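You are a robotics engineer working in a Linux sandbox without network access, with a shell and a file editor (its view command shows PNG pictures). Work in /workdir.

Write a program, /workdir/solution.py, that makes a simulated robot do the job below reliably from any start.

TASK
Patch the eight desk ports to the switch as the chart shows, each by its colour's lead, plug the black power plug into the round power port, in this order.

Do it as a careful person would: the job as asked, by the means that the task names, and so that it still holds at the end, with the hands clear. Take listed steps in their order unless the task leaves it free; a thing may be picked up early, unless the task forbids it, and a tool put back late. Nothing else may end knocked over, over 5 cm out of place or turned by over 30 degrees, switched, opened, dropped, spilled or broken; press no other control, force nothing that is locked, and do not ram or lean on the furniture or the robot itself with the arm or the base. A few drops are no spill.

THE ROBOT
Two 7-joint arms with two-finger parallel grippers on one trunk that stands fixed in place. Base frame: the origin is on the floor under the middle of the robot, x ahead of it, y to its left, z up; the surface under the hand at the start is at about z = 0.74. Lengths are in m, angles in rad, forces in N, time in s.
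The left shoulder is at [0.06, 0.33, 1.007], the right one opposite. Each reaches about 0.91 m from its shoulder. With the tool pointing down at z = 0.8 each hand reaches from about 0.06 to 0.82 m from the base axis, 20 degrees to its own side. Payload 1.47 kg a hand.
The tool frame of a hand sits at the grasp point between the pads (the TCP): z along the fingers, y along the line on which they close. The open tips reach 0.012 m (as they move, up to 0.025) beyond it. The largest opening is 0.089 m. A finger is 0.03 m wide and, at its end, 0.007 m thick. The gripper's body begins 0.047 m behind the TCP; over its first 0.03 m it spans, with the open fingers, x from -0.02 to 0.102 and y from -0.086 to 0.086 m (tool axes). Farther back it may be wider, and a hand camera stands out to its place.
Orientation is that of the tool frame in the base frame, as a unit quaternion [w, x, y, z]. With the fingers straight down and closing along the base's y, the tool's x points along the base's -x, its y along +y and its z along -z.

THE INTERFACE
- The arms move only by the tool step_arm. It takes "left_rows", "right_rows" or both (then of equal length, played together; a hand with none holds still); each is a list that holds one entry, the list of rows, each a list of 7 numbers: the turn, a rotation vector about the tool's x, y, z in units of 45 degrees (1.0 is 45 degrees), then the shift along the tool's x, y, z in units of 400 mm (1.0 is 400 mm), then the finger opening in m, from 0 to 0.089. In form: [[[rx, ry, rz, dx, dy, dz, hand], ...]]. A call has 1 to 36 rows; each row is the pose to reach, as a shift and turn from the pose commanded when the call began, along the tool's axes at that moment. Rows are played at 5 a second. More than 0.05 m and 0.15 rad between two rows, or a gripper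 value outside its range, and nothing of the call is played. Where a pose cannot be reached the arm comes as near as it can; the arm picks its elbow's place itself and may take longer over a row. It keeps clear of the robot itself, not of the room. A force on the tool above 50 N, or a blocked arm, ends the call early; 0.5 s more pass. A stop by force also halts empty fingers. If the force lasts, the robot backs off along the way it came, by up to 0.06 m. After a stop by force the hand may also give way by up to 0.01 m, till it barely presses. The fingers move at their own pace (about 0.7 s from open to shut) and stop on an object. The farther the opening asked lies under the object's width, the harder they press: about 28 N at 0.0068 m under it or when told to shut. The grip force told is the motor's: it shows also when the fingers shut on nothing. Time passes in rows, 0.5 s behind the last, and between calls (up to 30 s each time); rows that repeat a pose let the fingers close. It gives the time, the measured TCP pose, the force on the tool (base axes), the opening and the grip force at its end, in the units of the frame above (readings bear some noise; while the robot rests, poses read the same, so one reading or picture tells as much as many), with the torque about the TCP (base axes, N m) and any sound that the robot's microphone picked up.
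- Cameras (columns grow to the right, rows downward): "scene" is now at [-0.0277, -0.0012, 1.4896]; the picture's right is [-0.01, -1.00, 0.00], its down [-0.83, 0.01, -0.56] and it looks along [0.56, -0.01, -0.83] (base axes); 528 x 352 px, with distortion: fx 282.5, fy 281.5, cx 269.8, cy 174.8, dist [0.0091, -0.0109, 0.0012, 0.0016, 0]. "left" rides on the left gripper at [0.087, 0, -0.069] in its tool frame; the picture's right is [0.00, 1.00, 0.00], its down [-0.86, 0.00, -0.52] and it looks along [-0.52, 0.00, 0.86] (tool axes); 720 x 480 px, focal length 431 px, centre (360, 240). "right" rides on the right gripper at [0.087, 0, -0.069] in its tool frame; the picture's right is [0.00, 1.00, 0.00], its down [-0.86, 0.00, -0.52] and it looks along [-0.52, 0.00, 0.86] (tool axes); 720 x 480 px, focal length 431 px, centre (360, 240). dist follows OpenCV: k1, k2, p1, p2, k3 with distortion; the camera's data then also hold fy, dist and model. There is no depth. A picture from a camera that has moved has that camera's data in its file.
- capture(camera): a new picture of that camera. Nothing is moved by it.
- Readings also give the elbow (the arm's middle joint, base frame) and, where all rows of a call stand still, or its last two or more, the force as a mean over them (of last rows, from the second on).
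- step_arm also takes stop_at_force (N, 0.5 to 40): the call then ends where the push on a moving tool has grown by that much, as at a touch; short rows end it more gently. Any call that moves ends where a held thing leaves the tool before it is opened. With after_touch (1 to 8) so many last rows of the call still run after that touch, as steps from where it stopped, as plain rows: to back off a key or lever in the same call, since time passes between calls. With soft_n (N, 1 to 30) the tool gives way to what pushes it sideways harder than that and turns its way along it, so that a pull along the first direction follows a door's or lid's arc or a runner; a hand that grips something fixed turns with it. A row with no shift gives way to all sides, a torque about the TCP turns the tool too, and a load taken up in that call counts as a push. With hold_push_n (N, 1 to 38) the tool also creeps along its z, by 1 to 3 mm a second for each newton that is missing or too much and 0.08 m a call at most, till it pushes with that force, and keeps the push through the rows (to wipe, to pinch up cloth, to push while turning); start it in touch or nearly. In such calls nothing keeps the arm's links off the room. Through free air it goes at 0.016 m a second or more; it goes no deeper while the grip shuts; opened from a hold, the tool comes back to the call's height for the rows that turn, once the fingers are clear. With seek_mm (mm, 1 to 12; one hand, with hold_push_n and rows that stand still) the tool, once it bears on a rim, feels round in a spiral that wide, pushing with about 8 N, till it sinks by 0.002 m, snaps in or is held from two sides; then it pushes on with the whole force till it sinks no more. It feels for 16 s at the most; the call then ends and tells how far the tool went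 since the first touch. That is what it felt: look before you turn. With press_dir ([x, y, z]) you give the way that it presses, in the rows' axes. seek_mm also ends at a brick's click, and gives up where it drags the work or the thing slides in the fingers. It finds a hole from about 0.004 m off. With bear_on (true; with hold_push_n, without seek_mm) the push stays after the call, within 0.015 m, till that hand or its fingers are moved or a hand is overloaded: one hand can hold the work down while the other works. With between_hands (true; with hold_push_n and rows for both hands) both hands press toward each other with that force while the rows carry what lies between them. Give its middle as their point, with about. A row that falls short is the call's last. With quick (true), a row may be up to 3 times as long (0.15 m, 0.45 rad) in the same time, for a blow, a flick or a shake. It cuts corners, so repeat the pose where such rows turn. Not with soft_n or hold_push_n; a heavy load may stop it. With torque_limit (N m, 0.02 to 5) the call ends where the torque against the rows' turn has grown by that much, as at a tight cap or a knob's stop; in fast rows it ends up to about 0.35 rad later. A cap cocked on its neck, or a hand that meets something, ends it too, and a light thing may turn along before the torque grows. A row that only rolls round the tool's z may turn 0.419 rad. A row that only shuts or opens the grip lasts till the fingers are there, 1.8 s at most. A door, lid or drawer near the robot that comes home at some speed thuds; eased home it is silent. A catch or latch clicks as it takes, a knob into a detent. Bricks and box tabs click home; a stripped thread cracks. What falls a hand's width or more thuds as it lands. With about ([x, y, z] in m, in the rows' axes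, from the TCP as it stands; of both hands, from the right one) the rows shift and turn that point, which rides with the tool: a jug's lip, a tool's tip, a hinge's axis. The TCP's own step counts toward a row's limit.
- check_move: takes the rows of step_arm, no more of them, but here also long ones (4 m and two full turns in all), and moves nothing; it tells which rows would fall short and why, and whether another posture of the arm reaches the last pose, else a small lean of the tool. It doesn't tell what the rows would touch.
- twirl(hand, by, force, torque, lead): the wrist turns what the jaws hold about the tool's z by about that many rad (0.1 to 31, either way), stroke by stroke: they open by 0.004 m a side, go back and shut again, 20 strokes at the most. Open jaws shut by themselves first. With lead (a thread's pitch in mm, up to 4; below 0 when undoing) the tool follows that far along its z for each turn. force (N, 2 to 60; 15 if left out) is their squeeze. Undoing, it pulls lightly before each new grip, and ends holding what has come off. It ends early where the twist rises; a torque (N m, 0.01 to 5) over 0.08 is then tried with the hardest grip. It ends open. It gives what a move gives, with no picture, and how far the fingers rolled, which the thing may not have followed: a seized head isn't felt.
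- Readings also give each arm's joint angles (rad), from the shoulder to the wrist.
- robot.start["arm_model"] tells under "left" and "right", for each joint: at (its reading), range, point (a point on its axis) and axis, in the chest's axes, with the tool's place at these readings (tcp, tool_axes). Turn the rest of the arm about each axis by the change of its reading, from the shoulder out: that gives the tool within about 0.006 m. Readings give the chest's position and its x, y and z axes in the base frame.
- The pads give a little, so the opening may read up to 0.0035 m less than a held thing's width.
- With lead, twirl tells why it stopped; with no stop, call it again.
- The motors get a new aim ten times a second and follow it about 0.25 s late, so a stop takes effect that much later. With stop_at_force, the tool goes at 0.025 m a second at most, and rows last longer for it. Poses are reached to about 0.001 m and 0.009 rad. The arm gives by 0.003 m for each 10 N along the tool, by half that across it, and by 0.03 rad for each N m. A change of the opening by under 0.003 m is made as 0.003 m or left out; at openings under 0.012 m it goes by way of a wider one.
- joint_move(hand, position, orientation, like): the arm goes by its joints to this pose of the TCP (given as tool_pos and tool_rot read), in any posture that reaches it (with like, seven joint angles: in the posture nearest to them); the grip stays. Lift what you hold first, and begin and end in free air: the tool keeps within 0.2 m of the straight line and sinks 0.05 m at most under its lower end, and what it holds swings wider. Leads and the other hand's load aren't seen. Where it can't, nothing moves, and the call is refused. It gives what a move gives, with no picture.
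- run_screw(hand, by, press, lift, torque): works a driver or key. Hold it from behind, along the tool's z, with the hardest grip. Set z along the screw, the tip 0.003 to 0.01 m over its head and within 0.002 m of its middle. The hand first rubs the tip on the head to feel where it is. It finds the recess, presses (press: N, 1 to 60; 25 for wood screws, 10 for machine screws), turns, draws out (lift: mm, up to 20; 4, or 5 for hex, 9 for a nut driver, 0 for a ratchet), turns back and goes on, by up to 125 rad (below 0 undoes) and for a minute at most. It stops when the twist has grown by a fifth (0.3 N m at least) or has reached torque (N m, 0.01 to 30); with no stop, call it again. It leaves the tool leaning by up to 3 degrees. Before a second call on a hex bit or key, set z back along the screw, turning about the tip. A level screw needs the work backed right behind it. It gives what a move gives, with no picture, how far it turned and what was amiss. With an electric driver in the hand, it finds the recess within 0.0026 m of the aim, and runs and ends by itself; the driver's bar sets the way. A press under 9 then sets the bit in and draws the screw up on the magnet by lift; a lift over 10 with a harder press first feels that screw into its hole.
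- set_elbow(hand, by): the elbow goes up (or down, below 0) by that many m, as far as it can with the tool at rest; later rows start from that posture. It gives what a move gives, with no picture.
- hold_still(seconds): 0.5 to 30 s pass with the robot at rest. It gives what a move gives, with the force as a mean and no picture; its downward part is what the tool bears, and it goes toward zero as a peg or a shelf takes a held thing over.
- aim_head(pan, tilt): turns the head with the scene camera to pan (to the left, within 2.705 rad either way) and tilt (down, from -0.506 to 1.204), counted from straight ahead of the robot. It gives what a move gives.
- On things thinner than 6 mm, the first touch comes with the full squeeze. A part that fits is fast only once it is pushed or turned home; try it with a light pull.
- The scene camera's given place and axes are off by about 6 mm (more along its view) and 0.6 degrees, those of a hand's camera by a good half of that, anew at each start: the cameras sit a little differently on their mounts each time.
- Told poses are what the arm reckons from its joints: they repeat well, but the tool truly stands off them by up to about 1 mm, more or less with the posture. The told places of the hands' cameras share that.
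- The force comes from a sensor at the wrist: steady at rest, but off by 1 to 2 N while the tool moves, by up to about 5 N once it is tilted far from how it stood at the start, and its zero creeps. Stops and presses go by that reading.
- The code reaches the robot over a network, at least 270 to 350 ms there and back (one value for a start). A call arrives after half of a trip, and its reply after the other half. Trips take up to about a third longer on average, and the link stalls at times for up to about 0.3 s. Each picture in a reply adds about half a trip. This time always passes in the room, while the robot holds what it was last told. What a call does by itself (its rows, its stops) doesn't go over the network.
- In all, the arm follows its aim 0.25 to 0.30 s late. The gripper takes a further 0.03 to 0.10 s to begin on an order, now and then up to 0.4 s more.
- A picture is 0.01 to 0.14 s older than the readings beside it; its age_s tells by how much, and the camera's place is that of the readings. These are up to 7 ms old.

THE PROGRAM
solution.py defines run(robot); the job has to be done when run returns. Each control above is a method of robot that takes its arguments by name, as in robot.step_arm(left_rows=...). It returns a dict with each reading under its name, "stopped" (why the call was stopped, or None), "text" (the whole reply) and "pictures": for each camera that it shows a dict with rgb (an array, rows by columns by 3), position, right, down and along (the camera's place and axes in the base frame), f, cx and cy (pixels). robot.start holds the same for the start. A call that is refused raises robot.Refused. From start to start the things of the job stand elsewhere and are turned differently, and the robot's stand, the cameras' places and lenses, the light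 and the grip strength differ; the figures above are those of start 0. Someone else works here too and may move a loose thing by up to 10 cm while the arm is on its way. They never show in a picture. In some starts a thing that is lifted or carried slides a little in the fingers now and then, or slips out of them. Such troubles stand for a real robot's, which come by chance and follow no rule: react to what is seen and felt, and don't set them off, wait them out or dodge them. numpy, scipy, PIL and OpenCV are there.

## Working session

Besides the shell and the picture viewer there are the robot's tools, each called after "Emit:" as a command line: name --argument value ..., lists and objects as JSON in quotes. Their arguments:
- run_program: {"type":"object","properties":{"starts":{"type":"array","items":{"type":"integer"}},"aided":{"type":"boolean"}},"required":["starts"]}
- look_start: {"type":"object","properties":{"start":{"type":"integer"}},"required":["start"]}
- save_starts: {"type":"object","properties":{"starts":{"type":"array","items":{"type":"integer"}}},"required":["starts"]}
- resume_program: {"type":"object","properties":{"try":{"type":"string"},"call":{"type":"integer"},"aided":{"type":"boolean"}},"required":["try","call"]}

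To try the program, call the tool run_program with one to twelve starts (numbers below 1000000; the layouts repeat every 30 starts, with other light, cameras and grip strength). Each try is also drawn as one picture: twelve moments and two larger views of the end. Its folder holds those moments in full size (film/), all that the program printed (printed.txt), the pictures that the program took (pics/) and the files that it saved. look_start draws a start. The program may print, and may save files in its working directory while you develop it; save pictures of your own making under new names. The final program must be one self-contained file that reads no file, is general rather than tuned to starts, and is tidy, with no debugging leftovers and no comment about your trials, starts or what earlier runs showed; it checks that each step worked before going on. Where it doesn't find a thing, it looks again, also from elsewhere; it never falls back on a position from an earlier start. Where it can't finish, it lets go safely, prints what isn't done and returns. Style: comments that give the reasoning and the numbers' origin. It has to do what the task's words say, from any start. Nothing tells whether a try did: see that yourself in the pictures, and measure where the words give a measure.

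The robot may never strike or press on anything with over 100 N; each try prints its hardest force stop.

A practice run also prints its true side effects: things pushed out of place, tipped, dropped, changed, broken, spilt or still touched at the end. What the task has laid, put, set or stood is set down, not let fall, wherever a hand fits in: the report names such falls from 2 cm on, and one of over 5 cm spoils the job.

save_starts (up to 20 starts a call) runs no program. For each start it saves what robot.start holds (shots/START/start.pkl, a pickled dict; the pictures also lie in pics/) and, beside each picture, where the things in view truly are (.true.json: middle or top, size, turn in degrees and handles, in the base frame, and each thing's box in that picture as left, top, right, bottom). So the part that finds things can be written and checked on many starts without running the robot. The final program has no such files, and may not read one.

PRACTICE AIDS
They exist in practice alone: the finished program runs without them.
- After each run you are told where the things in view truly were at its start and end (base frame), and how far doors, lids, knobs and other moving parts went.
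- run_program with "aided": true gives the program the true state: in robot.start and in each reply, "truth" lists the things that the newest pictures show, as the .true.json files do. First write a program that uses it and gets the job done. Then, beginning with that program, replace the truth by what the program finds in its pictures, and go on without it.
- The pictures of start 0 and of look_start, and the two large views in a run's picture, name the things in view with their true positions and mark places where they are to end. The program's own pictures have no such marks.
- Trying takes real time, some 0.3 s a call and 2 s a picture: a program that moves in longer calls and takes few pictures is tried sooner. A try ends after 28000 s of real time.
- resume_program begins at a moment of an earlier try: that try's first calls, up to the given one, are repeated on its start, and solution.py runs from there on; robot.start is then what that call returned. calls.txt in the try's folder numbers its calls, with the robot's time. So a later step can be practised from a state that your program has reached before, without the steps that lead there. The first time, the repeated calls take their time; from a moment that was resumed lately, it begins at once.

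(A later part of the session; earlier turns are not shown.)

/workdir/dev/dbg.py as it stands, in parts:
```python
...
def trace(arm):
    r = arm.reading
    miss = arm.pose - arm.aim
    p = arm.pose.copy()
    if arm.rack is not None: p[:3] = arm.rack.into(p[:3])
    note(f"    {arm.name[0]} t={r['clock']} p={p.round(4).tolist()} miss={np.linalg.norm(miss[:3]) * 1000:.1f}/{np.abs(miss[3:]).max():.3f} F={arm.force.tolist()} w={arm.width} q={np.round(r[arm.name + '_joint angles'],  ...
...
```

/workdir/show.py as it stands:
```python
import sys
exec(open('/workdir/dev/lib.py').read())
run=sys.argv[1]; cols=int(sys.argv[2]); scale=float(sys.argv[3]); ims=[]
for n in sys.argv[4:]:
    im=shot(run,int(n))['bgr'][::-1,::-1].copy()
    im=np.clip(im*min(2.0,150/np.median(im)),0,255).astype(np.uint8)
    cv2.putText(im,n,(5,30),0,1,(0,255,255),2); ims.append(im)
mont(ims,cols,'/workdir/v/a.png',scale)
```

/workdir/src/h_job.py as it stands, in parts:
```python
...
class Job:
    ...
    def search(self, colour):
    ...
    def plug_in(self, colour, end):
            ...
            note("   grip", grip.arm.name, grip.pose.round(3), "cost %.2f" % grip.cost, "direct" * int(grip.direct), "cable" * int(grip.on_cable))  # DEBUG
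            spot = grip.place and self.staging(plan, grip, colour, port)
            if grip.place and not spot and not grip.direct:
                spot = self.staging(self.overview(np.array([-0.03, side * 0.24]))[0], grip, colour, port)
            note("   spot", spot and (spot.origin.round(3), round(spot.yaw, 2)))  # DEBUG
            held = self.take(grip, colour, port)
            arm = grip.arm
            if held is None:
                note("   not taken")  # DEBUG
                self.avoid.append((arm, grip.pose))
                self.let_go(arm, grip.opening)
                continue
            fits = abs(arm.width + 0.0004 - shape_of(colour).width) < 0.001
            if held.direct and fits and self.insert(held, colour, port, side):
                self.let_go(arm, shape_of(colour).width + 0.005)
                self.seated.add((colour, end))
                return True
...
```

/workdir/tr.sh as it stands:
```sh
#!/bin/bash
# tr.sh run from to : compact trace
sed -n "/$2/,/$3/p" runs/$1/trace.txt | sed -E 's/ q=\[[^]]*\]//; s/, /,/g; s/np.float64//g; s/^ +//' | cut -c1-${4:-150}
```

Emit:
run_program --starts '[30,31,32,33]'

```text
start 30: the program crashed; ended at 712 s after 398 calls; force stops 0; side effects: none; picture: runs/014_start30/film.png
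truly, at the start (base frame, m): red patch lead middle [0.423, 0.407, 0.743]; red plug middle [0.546, 0.416, 0.746], turned -93.0 degrees; red plug middle [0.545, 0.383, 0.746], turned -94.0 degrees; yellow patch lead middle [0.391, 0.204, 0.742]; yellow plug middle [0.508, 0.243, 0.746], turned -79.0 degrees; yellow plug middle [0.514, 0.211, 0.746], turned -79.0 degrees; green patch lead middle [0.524, 0.417, 0.743]; green plug middle [0.644, 0.438, 0.746], turned -89.0 degrees; green plug middle [0.648, 0.405, 0.746], turned -88.0 degrees; blue patch lead middle [0.356, 0.356, 0.74]; blue plug middle [0.479, 0.356, 0.746], turned -97.0 degrees; blue plug middle [0.475, 0.324, 0.746], turned -97.0 degrees; orange patch lead middle [0.51, -0.211, 0.743]; orange plug middle [0.632, -0.229, 0.746], turned -106.0 degrees; orange plug middle [0.623, -0.261, 0.746], turned -106.0 degrees; purple patch lead middle [0.536, -0.459, 0.743]
truly, at the end (base frame, m): red patch lead middle [0.501, 0.191, 0.772]; red plug middle [0.645, 0.17, 0.825], turned -90.0 degrees; red plug middle [0.538, 0.111, 0.772], turned -93.0 degrees; yellow patch lead middle [0.532, 0.104, 0.771]; yellow plug middle [0.644, 0.141, 0.825], turned -92.0 degrees; yellow plug middle [0.54, 0.17, 0.772], turned -89.0 degrees; green patch lead middle [0.502, 0.148, 0.778]; green plug middle [0.645, 0.11, 0.825], turned -90.0 degrees; green plug middle [0.539, 0.081, 0.772], turned -92.0 degrees; blue patch lead middle [0.53, 0.063, 0.769]; blue plug middle [0.645, 0.08, 0.825], turned -90.0 degrees; blue plug middle [0.54, 0.14, 0.772], turned -90.0 degrees; orange patch lead middle [0.512, 0.073, 0.784]; orange plug middle [0.54, -0.01, 0.772], turned -90.0 degrees; orange plug middle [0.645,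 0.05, 0.825], turned -90.0 degrees; purple patch lead middle [0.502, -0.02, 0.785]
Traceback (most recent call last):
  File "solution.py", line 994, in run
    Job(robot).work()
    ~~~~~~~~~~~~~~~^^
  File "solution.py", line 985, in work
    self.active.park()
    ~~~~~~~~~~~~~~~~^^
  File "solution.py", line 624, in park
    self.reading = self.robot.joint_move(hand=self.name, position=rest[:3].tolist(), orientation=[w, x, y, z], like=REST_JOINTS)
                   ~~~~~~~~~~~~~~~~~~~~~^^^^^^^^^^^^^^^^^^^^^^^^^^^^^^^^^^^^^^^^^^^^^^^^^^^^^^^^^^^^^^^^^^^^^^^^^^^^^^^^^^^^^^^^
Refused: it found no way there; nothing moved

start 31: the program ran to its end; ended at 1404 s after 813 calls; force stops 0; side effects: none; picture: runs/014_start31/film.png
truly, at the start (base frame, m): red patch lead middle [0.579, 0.345, 0.743]; red plug middle [0.699, 0.375, 0.746], turned -84.0 degrees; red plug middle [0.703, 0.342, 0.746], turned -84.0 degrees; yellow patch lead middle [0.433, 0.081, 0.742]; yellow plug middle [0.536, 0.148, 0.746], turned -64.0 degrees; yellow plug middle [0.55, 0.119, 0.746], turned -64.0 degrees; green patch lead middle [0.42, 0.47, 0.743]; green plug middle [0.543, 0.457, 0.746], turned -103.0 degrees; green plug middle [0.535, 0.425, 0.746], turned -103.0 degrees; blue patch lead middle [0.424, 0.263, 0.742]; blue plug middle [0.545, 0.29, 0.746], turned -85.0 degrees; blue plug middle [0.548, 0.257, 0.746], turned -85.0 degrees; orange patch lead middle [0.555, -0.275, 0.743]; orange plug middle [0.678, -0.27, 0.746], turned -95.0 degrees; orange plug middle [0.675, -0.303, 0.746], turned -95.0 degrees; purple patch lead middle [0.543, -0.415, 0.743]
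truly, at the end (base frame, m): red patch lead middle [0.55, 0.141, 0.772]; red plug middle [0.694, 0.12, 0.825], turned -90.0 degrees; red plug middle [0.588, 0.061, 0.772], turned -93.0 degrees; yellow patch lead middle [0.582, 0.044, 0.775]; yellow plug middle [0.695, 0.09, 0.825], turned -89.0 degrees; yellow plug middle [0.589, 0.12, 0.772], turned -88.0 degrees; green patch lead middle [0.553, 0.099, 0.778]; green plug middle [0.695, 0.06, 0.825], turned -91.0 degrees; green plug middle [0.589, 0.031, 0.772], turned -93.0 degrees; blue patch lead middle [0.575, 0.007, 0.772]; blue plug middle [0.695, 0.03, 0.825], turned -89.0 degrees; blue plug middle [0.59, 0.09, 0.772], turned -90.0 degrees; orange patch lead middle [0.497, -0.14, 0.748]; orange plug middle [0.59, -0.06, 0.772], turned -88.0 degrees; orange plug middle [0.635, -0.183, 0.746], turned -96.0 degrees; purple patch lead middle [0.474, -0.189, 0.746]
not done orange 1
not done purple 0
not done power
13 seated

start 32: the program ran to its end; ended at 1193 s after 674 calls; force stops 0; side effects: none; picture: runs/014_start32/film.png
truly, at the start (base frame, m): red patch lead middle [0.559, 0.284, 0.743]; red plug middle [0.675, 0.325, 0.746], turned -78.0 degrees; red plug middle [0.682, 0.293, 0.746], turned -78.0 degrees; yellow patch lead middle [0.414, 0.216, 0.743]; yellow plug middle [0.534, 0.243, 0.746], turned -81.0 degrees; yellow plug middle [0.536, 0.215, 0.746], turned -83.0 degrees; green patch lead middle [0.464, 0.462, 0.743]; green plug middle [0.584, 0.49, 0.746], turned -85.0 degrees; green plug middle [0.587, 0.457, 0.746], turned -85.0 degrees; blue patch lead middle [0.442, 0.368, 0.743]; blue plug middle [0.565, 0.363, 0.746], turned -100.0 degrees;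 blue plug middle [0.559, 0.331, 0.746], turned -100.0 degrees; orange patch lead middle [0.416, -0.204, 0.743]; orange plug middle [0.538, -0.219, 0.746], turned -105.0 degrees; orange plug middle [0.53, -0.251, 0.746], turned -105.0 degrees; purple patch lead middle [0.509, -0.406, 0.743]
truly, at the end (base frame, m): red patch lead middle [0.501, 0.189, 0.771]; red plug middle [0.539, 0.11, 0.772], turned -91.0 degrees; yellow patch lead middle [0.529, 0.095, 0.776]; green patch lead middle [0.516, 0.153, 0.79]; blue patch lead middle [0.525, 0.064, 0.77]; blue plug middle [0.54, 0.14, 0.772], turned -89.0 degrees; orange patch lead middle [0.513, 0.073, 0.784]; orange plug middle [0.54, -0.01, 0.772], turned -89.0 degrees; purple patch lead middle [0.502, -0.019, 0.785]; purple plug middle [0.539, 0.05, 0.772], turned -89.0 degrees; white patch lead middle [0.54, -0.081, 0.791]; white plug middle [0.54, -0.04, 0.772], turned -90.0 degrees; pink patch lead middle [0.497, -0.058, 0.78]; pink plug middle [0.54, 0.02, 0.772], turned -89.0 degrees; black power plug middle [0.533, -0.173, 0.748], turned -99.0 degrees; round power port middle [0.556, -0.08, 0.772], turned -90.0 degrees
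not done power
16 seated

start 33: the program crashed; ended at 63 s after 30 calls; force stops 0; side effects: none; picture: runs/014_start33/film.png
truly, at the start (base frame, m): red patch lead middle [0.436, 0.498, 0.743]; red plug middle [0.557, 0.523, 0.746], turned -86.0 degrees; red plug middle [0.559, 0.49, 0.746], turned -86.0 degrees; yellow patch lead middle [0.435, 0.358, 0.743]; yellow plug middle [0.556, 0.381, 0.746], turned -87.0 degrees; yellow plug middle [0.558, 0.348, 0.746], turned -87.0 degrees; green patch lead middle [0.578, 0.547, 0.743]; green plug middle [0.696, 0.565, 0.746], turned -78.0 degrees; green plug middle [0.703, 0.533, 0.746], turned -78.0 degrees; blue patch lead middle [0.542, 0.453, 0.743]; blue plug middle [0.664, 0.476, 0.746], turned -91.0 degrees; blue plug middle [0.664, 0.443, 0.746], turned -91.0 degrees; orange patch lead middle [0.43, -0.178, 0.744]; orange plug middle [0.54, -0.118, 0.746], turned -68.0 degrees; orange plug middle [0.55, -0.151, 0.746], turned -71.0 degrees; purple patch lead middle [0.412, -0.295, 0.743]
truly, at the end (base frame, m): red patch lead middle [0.436, 0.498, 0.743]; red plug middle [0.557, 0.523, 0.746], turned -86.0 degrees; red plug middle [0.559, 0.49, 0.746], turned -86.0 degrees; yellow patch lead middle [0.435, 0.358, 0.743]; yellow plug middle [0.556, 0.381, 0.746], turned -87.0 degrees; yellow plug middle [0.558, 0.348, 0.746], turned -87.0 degrees; green patch lead middle [0.578, 0.547, 0.743]; green plug middle [0.696, 0.565, 0.746], turned -78.0 degrees; green plug middle [0.703, 0.533, 0.746], turned -78.0 degrees; blue patch lead middle [0.542, 0.453, 0.743]; blue plug middle [0.664, 0.476, 0.746], turned -91.0 degrees; blue plug middle [0.664, 0.443, 0.746],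 turned -91.0 degrees; orange patch lead middle [0.43, -0.178, 0.744]; orange plug middle [0.54, -0.118, 0.746], turned -68.0 degrees; orange plug middle [0.55, -0.151, 0.746], turned -71.0 degrees; purple patch lead middle [0.412, -0.295, 0.743]
Traceback (most recent call last):
  File "solution.py", line 994, in run
    Job(robot).work()
    ~~~~~~~~~~~~~~~^^
  File "solution.py", line 976, in work
    self.survey()
    ~~~~~~~~~~~^^
  File "solution.py", line 726, in survey
    self.ports[colour] = [SWITCH_PORTS[chart.index(colour)], PANEL_PORTS[desks.index(colour)]]
                                                                         ^^^^^^^^^^^
AttributeError: 'NoneType' object has no attribute 'index'
```

```bash
cd /workdir && cat > sum.sh <<'E'
#!/bin/bash
# sum.sh run : one line per attempt
python3 - "$@" <<'P'
import sys,re
for run in sys.argv[1:]:
    print('#####',run); line=''; shots=[]
    def flush():
        if line: print(line, 'shots %d-%d'%(shots[0],shots[-1]) if shots else '')
    prev=None
    for l in open(f'/workdir/runs/{run}/trace.txt'):
        l=l.strip()
        if l.startswith('=='):
            flush(); p=l.split(); cur=f'{p[1]} {p[2]} t={float(p[3]):.0f}'; line=cur; shots=[]
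        elif l.startswith('shot'): shots.append(int(l.split()[1]))
        elif not line: continue
        elif l.startswith('grip'): line+=' | '+l.split()[1][0]+' '+l[l.index('cost')+5:].strip()
        elif l.startswith('probe'): line+=' p'+re.findall(r'\[ *(\S+)',l)[0]
        elif l.startswith(('not taken','lost','no grip','!')): line+=' '+l.upper()
        elif l[:4] in('l t=','r t='):
            if 'snap' in l: line+=' SNAP'
            if 'pop' in l: line+=' POP'
            if 'left the tool' in l: line+=' LEFT'
            m=re.search(r'miss=(\S+)/(\S+)',l)
            if float(m[1])>18 or float(m[2])>0.07: line+=' short'
    flush()
P
E
chmod +x sum.sh; ./sum.sh 014_start30 014_start31 014_start32
```

```text
##### 014_start30
yellow 0 t=66 | l 0.03 direct p-4.2 p-3.9 SNAP shots 13-16
yellow 1 t=96 | l 0.03 direct p-1.8 SNAP shots 17-20
blue 0 t=129 | l 0.03 direct p-4. SNAP shots 21-24
blue 1 t=160 | l 0.03 direct p-2.5 SNAP shots 25-28
red 0 t=201 | l 0.05 direct p-2.7 SNAP shots 29-32
red 1 t=235 | l 0.05 direct p-3.4 SNAP shots 33-36
green 0 t=271 | l 0.03 direct p-4.4 p-3.5 shots 37-40
green 0 t=317 | l 0.03 direct p-3.4 SNAP shots 41-44
green 1 t=349 | l 0.03 direct p-3.7 SNAP shots 45-48
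white 0 t=384 | l 1.02 direct p-2. SNAP shots 49-52
white 1 t=415 | r 1.92 shots 53-54
white 1 t=442 | r 0.03 direct p-1. SNAP shots 55-58
orange 0 t=476 | r 0.03 direct p-3.3 SNAP shots 59-62
orange 1 t=508 | r 0.03 direct p-3. SNAP short shots 63-66
pink 0 t=544 | r 0.03 direct p-2.6 SNAP shots 67-70
pink 1 t=577 | r 0.03 direct p-3.7 SNAP shots 71-74
purple 0 t=615 | r 0.95 shots 75-76
purple 0 t=641 | r 0.03 direct p-3.4 SNAP shots 77-80
purple 1 t=676 | r 0.03 direct p-3. SNAP shots 81-85
##### 014_start31
yellow 0 t=61 | l 0.03 direct p-4. p-2.9 SNAP shots 13-16
yellow 1 t=95 | l 0.03 direct NOT TAKEN shots 17-18
yellow 1 t=107 | r 1.03 NOT TAKEN shots 19-20
yellow 1 t=127 | l 1.14 shots 21-23
yellow 1 t=156 | l 0.03 direct p-2.8 SNAP shots 24-27
blue 0 t=191 | l 0.03 direct p-3.4 SNAP shots 28-31
blue 1 t=220 | l 0.03 direct p-5.7 p-4.7 p-4.8 p-12.8 p-13.3 shots 32-35
blue 1 t=271 | l 0.03 direct p-4.6 p-3.4 SNAP short shots 36-39
red 0 t=307 | l 0.03 direct p-5.2 p-4.6 p-4.4 p-5.6 p-10.1 shots 40-43
red 0 t=356 | l 0.03 direct p-4.1 p-3.9 shots 44-47
red 0 t=398 | l 0.03 direct p-4.4 p-3.5 SNAP shots 48-51
red 1 t=432 | l 0.03 direct p-5.5 p-4.4 p-5.9 p-15. p-13.1 shots 52-55
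red 1 t=480 | l 0.03 direct p-2.8 SNAP shots 56-59
green 0 t=511 | l 0.96 shots 60-61
green 0 t=534 | l 0.03 direct p-4.9 p-4.3 p-3.5 SNAP shots 62-65
green 1 t=574 | l 0.03 direct p-3. SNAP shots 66-69
white 0 t=608 | l 0.03 direct p-2.6 SNAP shots 70-73
white 1 t=637 | r 0.03 direct p-3.5 SNAP shots 74-77
orange 0 t=677 | r 0.03 direct p-3.4 SNAP shots 78-81
orange 1 t=707 | r 0.93 shots 82-84
orange 1 t=730 | r 0.93 shots 85-87
orange 1 t=753 | r 0.93 shots 88-90
orange 1 t=774 | r 0.93 shots 91-93
orange 1 t=798 | r 0.93 shots 94-96
orange 1 t=820 | r 0.93 shots 97-99
orange 1 t=843 | r 0.93 shots 100-102
orange 1 t=866 | r 0.93 shots 103-105
pink 0 t=894 | r 0.03 direct p-2.4 SNAP shots 106-109
pink 1 t=924 | r 0.03 direct p-2.6 SNAP shots 110-113
purple 0 t=960 | r 0.03 direct p-3. shots 114-117
purple 0 t=1002 | r 2.88  cable shots 118-119
purple 0 t=1023 | r 0.03 direct p-3.4 shots 120-123
purple 0 t=1062 | r 0.03 direct p-2.9 shots 124-127
purple 0 t=1100 | r 0.05 direct NOT TAKEN shots 128-129
purple 0 t=1110 | r 1.02 direct p-2.2 shots 130-133
purple 0 t=1150 | r 1.02 direct p-2.7 shots 134-137
purple 0 t=1188 | r 0.03 direct p-1.5 shots 138-141
black 0 t=1232 | r 0.93 shots 142-143
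black 0 t=1258 | r 0.99 shots 144-145
black 0 t=1286 | r 0.05 direct shots 146-147
black 0 t=1310 | r 0.03 direct shots 148-149
black 0 t=1328 | r 0.05 direct shots 150-151
black 0 t=1348 | r 0.05 direct NOT TAKEN shots 152-153
black 0 t=1357 | r 1.08 NOT TAKEN shots 154-156
black 0 t=1373 | r 2.05 direct shots 157-159
##### 014_start32
yellow 0 t=60 | l 1.85 shots 13-14
yellow 0 t=82 | l 0.03 direct p-3.2 SNAP shots 15-18
yellow 1 t=110 | l 0.05 direct p-4.4 p-4.1 p-3.8 SNAP shots 19-22
red 0 t=148 | l 0.03 direct p-3.4 SNAP shots 23-26
red 1 t=180 | l 0.03 direct p-4. SNAP shots 27-31
blue 0 t=216 | l 0.03 direct p-3. SNAP shots 32-35
blue 1 t=248 | l 0.03 direct p-4.7 p-4.4 p-4.8 p-10.8 p-10.5 shots 36-39
blue 1 t=299 | l 0.03 direct p-4.5 p-3.2 SNAP shots 40-43
green 0 t=337 | l 0.03 direct p-4. p-5.1 p-5. p-10.7 p-11.3 shots 44-47
green 0 t=389 | l 0.93 shots 48-49
green 0 t=413 | l 0.03 direct p-3.5 SNAP shots 50-53
green 1 t=445 | l 0.03 direct p-3.9 SNAP shots 54-57
white 0 t=481 | l 1.02 direct p-2.2 SNAP shots 58-61
white 1 t=512 | l 1.52 shots 62-63
white 1 t=531 | l 0.03 direct p-0.9 shots 64-67
white 1 t=570 | l 0.03 direct p-0.5 SNAP shots 68-71
orange 0 t=607 | r 0.03 direct p-6.1 p-5.2 p-10.2 p-10.7 p-9.9 shots 72-75
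orange 0 t=655 | r 0.03 direct p-4.2 p-2.4 SNAP shots 76-79
orange 1 t=688 | r 0.03 direct LEFT short LOST shots 80-81
orange 1 t=708 | r 1.52 shots 82-83
orange 1 t=728 | r 0.03 direct p-2.1 SNAP short shots 84-87
pink 0 t=762 | r 0.97 shots 88-89
pink 0 t=786 | r 0.03 direct p-5.6 p-4.3 p-9.8 p-4.6 p-9.7 shots 90-93
pink 0 t=838 | r 0.03 direct p-3.6 SNAP shots 94-97
pink 1 t=867 | r 0.03 direct p-3.6 SNAP shots 98-101
purple 0 t=902 | r 0.03 direct p-4. SNAP shots 102-105
purple 1 t=935 | r 0.03 direct p-3.1 SNAP shots 106-110
black 0 t=975 | r 0.93 shots 111-112
black 0 t=999 | r 0.03 direct shots 113-114
black 0 t=1022 | r 1.37 shots 115-117
black 0 t=1053 | l 0.15 direct shots 118-119
black 0 t=1093 | l 0.03 direct shots 120-121
black 0 t=1116 | l 0.03 direct shots 122-123
black 0 t=1135 short | r 0.03 direct shots 124-125
black 0 t=1166 | r 0.03 direct shots 126-128
```

View /workdir/runs/014_start32/film.png

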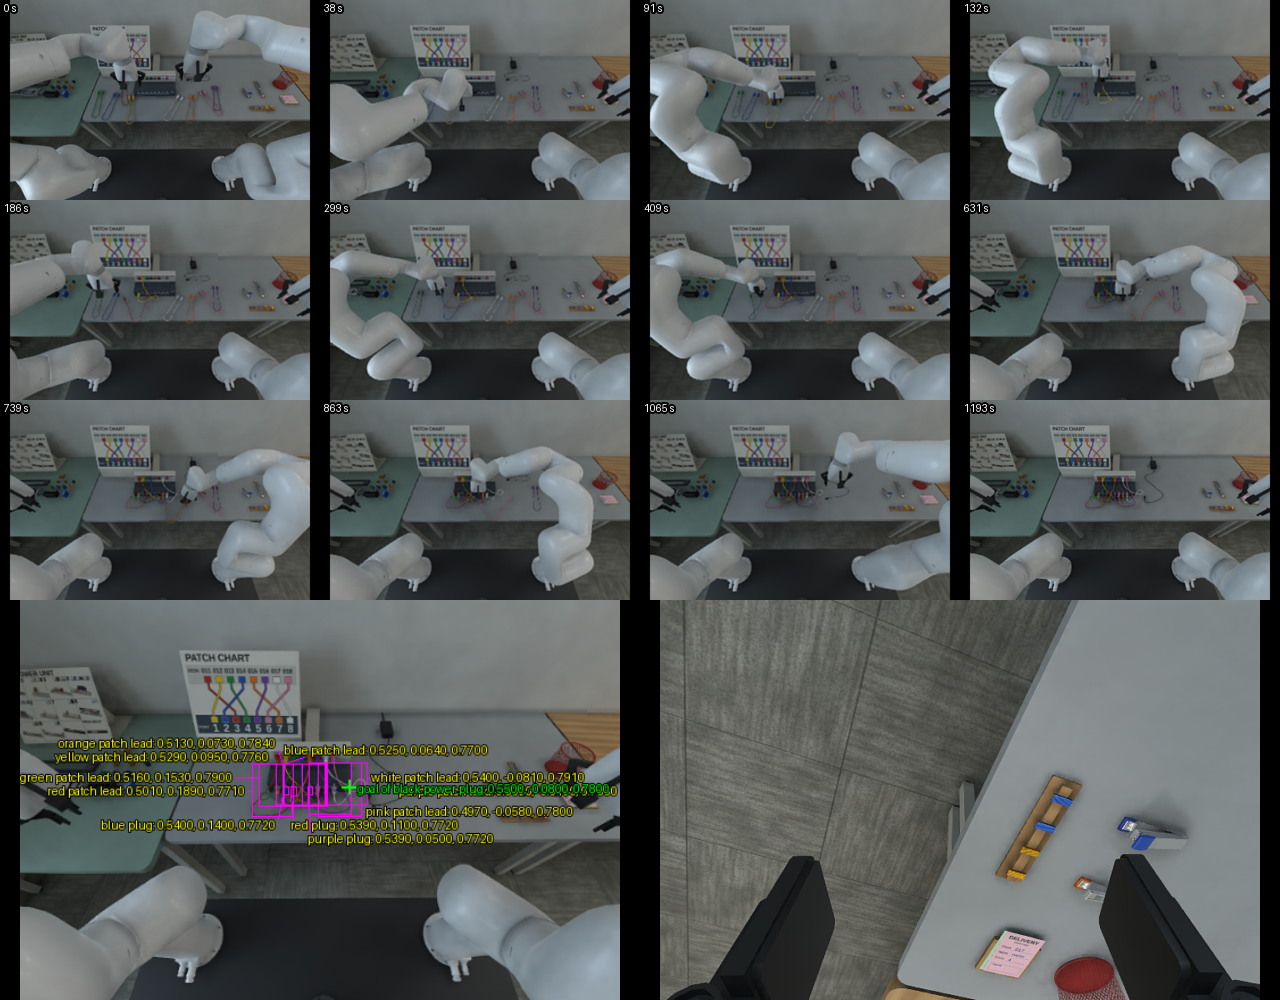

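```bash
cd /workdir && ./tr.sh 014_start32 "== black 0 97" "== black 0 10[5-9]" 150; echo; ./tr.sh 014_start31 "== purple 0 9" "== purple 0 10" 150; tail -4 runs/014_start30/trace.txt; grep -n -E "calib|fine|chart|None" runs/014_start33/trace.txt
```

```text
== black 0 974.8
r t=979.0 p=[0.1155,-0.2795,0.2189,-0.03,0.0021,-0.004] miss=1.6/0.004 F=[0.0,1.0,-0.4] w=0.0888  
shot 111
plug [ 0.167 -0.282  0.   ] 1.74 0.81 0.0025
grip right [ 0.717 -0.224  0.767 -1.401  0.     0.   ] cost 0.93  
spot (array([ 0.12 ,-0.285, 0.   ]),(-0.3))
r t=983.6 p=[0.1675,-0.2886,0.1271,-1.3938,-0.0046,-0.0039] miss=0.8/0.008 F=[0.0,0.9,0.1] w=0.0888  
shot 112
plug [ 0.168 -0.28   0.   ] 1.68 0.73 0.0025
r t=985.9 p=[0.1689,-0.2864,0.0433,-1.4576,-0.0043,-0.0012] miss=0.7/0.004 F=[-0.1,1.0,0.1] w=0.0199  
r t=987.8 p=[0.168,-0.2861,0.0265,-1.4576,-0.003,-0.0027] miss=1.2/0.004 F=[-0.2,0.8,0.1] w=0.0199  
r t=989.1 p=[0.1681,-0.286,0.0268,-1.4576,-0.003,-0.0027] miss=1.2/0.004 F=[-0.1,0.6,0.1] w=0.012  
r t=994.6 p=[0.1138,-0.2826,0.0422,-3.4285,0.0006,-0.004] miss=0.8/0.009 F=[-0.4,1.0,-0.4] w=0.012  
r t=996.3 p=[0.1136,-0.283,0.027,-3.4285,0.0006,-0.004] miss=0.9/0.009 F=[0.0,1.0,-0.3] w=0.012  
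r t=997.6 p=[0.1135,-0.2829,0.0271,-3.4367,0.0009,-0.0059] miss=1.0/0.004 F=[-0.2,1.1,-0.2] w=0.0199  
r t=999.2 p=[0.114,-0.2828,0.0569,-3.4367,0.0009,-0.0059] miss=0.5/0.004 F=[-0.1,0.7,-0.5] w=0.0199  
== black 0 999.2
r t=1006.5 p=[0.0647,-0.2813,0.2198,-0.012,0.0,-0.002] miss=0.7/0.004 F=[0.1,1.2,0.1] w=0.0888  
shot 113
plug [ 0.129 -0.276  0.   ] 0.11 0.83 0.0025
grip right [ 0.671 -0.211  0.767  0.11   0.     0.   ] cost 0.03 direct 
spot (array([ 0.075,-0.24 , 0.   ]),(0.15))
r t=1009.2 p=[0.1226,-0.2766,0.1276,0.1121,0.0019,-0.0021] miss=0.9/0.002 F=[-0.1,1.2,-0.1] w=0.0888  
shot 114
plug [ 0.129 -0.275  0.   ] 0.13 0.79 0.0025
r t=1011.5 p=[0.1218,-0.276,0.0433,0.1301,0.0037,-0.0043] miss=0.4/0.004 F=[0.2,1.0,-0.2] w=0.0196  
r t=1013.5 p=[0.1215,-0.2767,0.0263,0.1301,0.0037,-0.0043] miss=1.2/0.004 F=[-0.1,1.1,0.0] w=0.0196  
r t=1014.8 p=[0.1215,-0.2766,0.0266,0.1301,0.0037,-0.0043] miss=1.0/0.004 F=[-0.1,0.9,0.2] w=0.012  
r t=1017.7 p=[0.0674,-0.2423,0.0415,0.1482,0.0018,-0.0021] miss=0.6/0.002 F=[-0.3,1.0,-0.2] w=0.012  
r t=1019.4 p=[0.067,-0.2424,0.0268,0.1482,0.0017,-0.0041] miss=0.9/0.002 F=[-0.1,0.7,-0.5] w=0.012  
r t=1020.8 p=[0.0669,-0.2424,0.0268,0.1482,0.0018,-0.0021] miss=0.9/0.002 F=[-0.2,0.7,-0.3] w=0.0199  
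r t=1022.3 p=[0.0665,-0.2413,0.0565,0.1482,0.0018,-0.0021] miss=1.1/0.002 F=[-0.4,0.8,-0.8] w=0.0199  
== black 0 1022.3
r t=1024.5 p=[0.0175,-0.2422,0.2203,0.0,0.006,-0.002] miss=0.5/0.006 F=[-0.2,0.6,-0.5] w=0.0888  
shot 115
plug [ 0.079 -0.234  0.   ] 1.06 0.81 0.0025
grip right [ 0.625 -0.175  0.767 -5.223  0.    -0.   ] cost 1.37  
r t=1027.4 p=[-0.0802,-0.2398,0.2196,0.002,-0.004,0.0] miss=0.5/0.004 F=[-0.2,0.8,-0.4] w=0.0888  
shot 116
spot (array([-0.015,-0.255, 0.   ]),(0.6))
r t=1036.2 p=[0.0572,-0.2402,0.1846,-4.5864,0.003,0.0026] miss=0.7/0.003 F=[0.0,0.5,-0.4] w=0.0888  
r t=1038.5 p=[0.0766,-0.2401,0.1282,-5.2226,0.0045,-0.0003] miss=1.6/0.004 F=[0.1,0.6,-0.3] w=0.0888  
shot 117
plug [ 0.079 -0.235  0.   ] 1.02 0.85 0.0025
r t=1040.8 p=[0.0762,-0.2414,0.0438,-5.261,0.0002,0.0045] miss=1.3/0.004 F=[0.0,0.6,-0.1] w=0.0196  
r t=1042.0 p=[0.0747,-0.2416,0.0425,-5.2709,0.0043,-0.0047] miss=1.0/0.008 F=[-0.1,0.7,-0.3] w=0.0196  
r t=1043.8 p=[0.0751,-0.2407,0.0267,-5.2682,0.0043,-0.0047] miss=0.5/0.005 F=[-0.2,0.7,0.0] w=0.0196  
r t=1045.2 p=[0.0751,-0.2408,0.0269,-5.2682,0.0043,-0.0047] miss=0.3/0.005 F=[-0.2,0.6,-0.2] w=0.012  
r t=1048.3 p=[-0.0216,-0.2587,0.0408,-5.6884,0.0059,-0.0081] miss=1.3/0.003 F=[-0.2,0.8,-0.3] w=0.012  
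r t=1050.0 p=[-0.0212,-0.2589,0.0269,-5.6884,0.0059,-0.0081] miss=0.3/0.003 F=[0.2,0.5,0.5] w=0.012  
r t=1051.3 p=[-0.0213,-0.2588,0.0258,-5.6884,0.0059,-0.0081] miss=1.2/0.003 F=[0.2,0.4,0.0] w=0.0199  
r t=1052.9 p=[-0.0225,-0.2587,0.0559,-5.6884,0.0059,-0.0081] miss=1.9/0.003 F=[-0.2,0.6,-0.2] w=0.0199  
== black 0 1052.9

== purple 0 960.5
r t=964.4 p=[0.0144,-0.427,0.2186,-0.3618,-0.0034,0.0075] miss=2.0/0.008 F=[0.0,0.2,-0.4] w=0.0887  
shot 114
plug [ 0.064 -0.428  0.   ] -0.1 0.88 0.0025
plug [ 0.06  -0.461  0.   ] -0.12 0.87 0.0025
grip right [ 0.658 -0.412  0.767 -0.095  0.    -0.   ] cost 0.03 direct 
spot (array([ 0.06 ,-0.375, 0.   ]),(-0.3))
r t=968.3 p=[0.0577,-0.4264,0.1272,-0.102,-0.0036,-0.0082] miss=1.1/0.008 F=[-0.1,0.2,-0.4] w=0.0887  
shot 115
plug [ 0.064 -0.429  0.   ] -0.1 0.88 0.0025
plug [ 0.06  -0.462  0.   ] -0.14 0.87 0.0025
r t=970.6 p=[0.0572,-0.4282,0.0437,-0.096,-0.0039,-0.0022] miss=0.8/0.004 F=[0.1,0.1,-0.6] w=0.0229  
r t=971.7 p=[0.057,-0.4285,0.0428,-0.096,-0.0019,-0.0021] miss=0.3/0.002 F=[0.3,0.1,-0.2] w=0.0229  
r t=973.9 p=[0.0573,-0.4283,0.0293,-0.096,-0.0038,-0.0042] miss=2.3/0.004 F=[-0.4,0.1,0.2] w=0.0229  stopped in row 5 (right hand): the force on the t
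r t=975.2 p=[0.0573,-0.4284,0.0294,-0.096,-0.0039,-0.0022] miss=0.1/0.002 F=[-0.2,0.0,-0.2] w=0.0137  
r t=980.3 p=[-0.042,-0.0744,0.0917,0.004,0.006,0.004] miss=1.0/0.006 F=[-0.2,0.0,-0.4] w=0.0137  
shot 116
r t=983.8 p=[-0.0343,-0.015,0.0565,0.004,0.006,0.006] miss=0.7/0.006 F=[-0.9,0.0,0.2] w=0.0137  
shot 117
r t=985.8 p=[-0.0262,-0.0144,0.0561,0.008,0.0,0.004] miss=1.8/0.004 F=[-3.9,0.3,0.0] w=0.0137  
probe 0 0 [-3.   0.3 -0.2]
r t=987.5 p=[-0.02,-0.0139,0.0564,0.008,-0.012,-0.002] miss=8.0/0.012 F=[-15.7,-3.6,4.6] w=0.0137  
r t=988.8 p=[-0.0183,-0.014,0.0561,0.012,-0.018,-0.0019] miss=11.6/0.018 F=[-19.4,-3.4,2.9] w=0.0137  
r t=990.0 p=[-0.0171,-0.0139,0.0564,0.0139,-0.024,-0.0058] miss=15.6/0.024 F=[-26.9,-5.5,4.6] w=0.0137  
r t=991.1 p=[-0.0179,-0.0143,0.0556,0.008,0.006,0.006] miss=1.1/0.006 F=[2.2,1.7,-3.8] w=0.0137  
r t=993.0 p=[-0.0427,-0.0151,0.0913,0.004,0.006,0.004] miss=0.8/0.006 F=[0.2,0.0,-0.7] w=0.0137  
r t=998.0 p=[0.0531,-0.3732,0.0445,-0.2951,0.0017,0.0023] miss=0.4/0.006 F=[-0.2,0.4,-0.6] w=0.0137  
r t=999.6 p=[0.0534,-0.3733,0.0412,-0.2951,0.0017,0.0023] miss=11.8/0.006 F=[-0.3,0.3,0.4] w=0.0137  stopped in row 4 (right hand): the force on the t
r t=1000.9 p=[0.0533,-0.3733,0.0411,-0.2951,0.0017,0.0023] miss=0.1/0.000 F=[-0.1,0.4,-0.4] w=0.0223  
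r t=1002.3 p=[0.0528,-0.3734,0.0712,-0.2951,0.0017,0.0023] miss=0.6/0.000 F=[-0.1,0.2,-0.6] w=0.0223  
== purple 0 1002.3
    r t=707.2 p=[0.0886, -0.0447, 0.1068, 0.004, -0.004, -0.002] miss=1.0/0.004 F=[-0.8, 0.6, -1.2] w=0.0136 q=[0.27, 0.92, 0.49, 1.11, -0.41, 1.21, -2.41]  
    r t=708.4 p=[0.0878, -0.045, 0.1074, 0.004, -0.002, 0.004] miss=0.6/0.004 F=[-0.3, 0.1, 0.3] w=0.0185 q=[0.26, 0.91, 0.49, 1.12, -0.41, 1.2, -2.41]  
    r t=709.9 p=[0.0879, -0.0449, 0.1379, 0.004, -0.002, 0.004] miss=1.0/0.004 F=[-0.1, 0.2, 0.0] w=0.0185 q=[0.27, 0.88, 0.5, 1.08, -0.39, 1.27, -2.42]  
    r t=711.7 p=[0.0885, -0.0453, 0.2598, 0.004, -0.002, 0.004] miss=1.2/0.004 F=[-0.2, -0.7, 0.2] w=0.0185 q=[0.4, 0.95, 0.48, 0.57, -0.38, 1.67, -2.49]  
5:fine 0.8349750815669345
12:calib [0.54921727 0.16509146 0.73984597] -0.005503439454709085 [ 0.00021101  0.0027992   0.00092324  0.00422942 -0.00594439  0.0009719 ]
21:fine 0.8414428465080943
28:calib [0.54914816 0.16527457 0.73990821] 0.0036704835310207603 [ 0.00366666 -0.00025364  0.00037933 -0.00216042  0.00239234 -0.00124769]
31:chart 0.9574116609423855 [2.11996518e-01 2.29102780e-01 9.17913164e-05] ['yellow', 'blue', 'red', 'green', 'purple', 'pink', 'orange', 'white'] 0.0793266693534532
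36:None 1.0
```

```bash
cd /workdir && python3 show.py 014_start31 3 0.7 82 83 84 114 116 117 120 122 123
```

```text
(no output)
```

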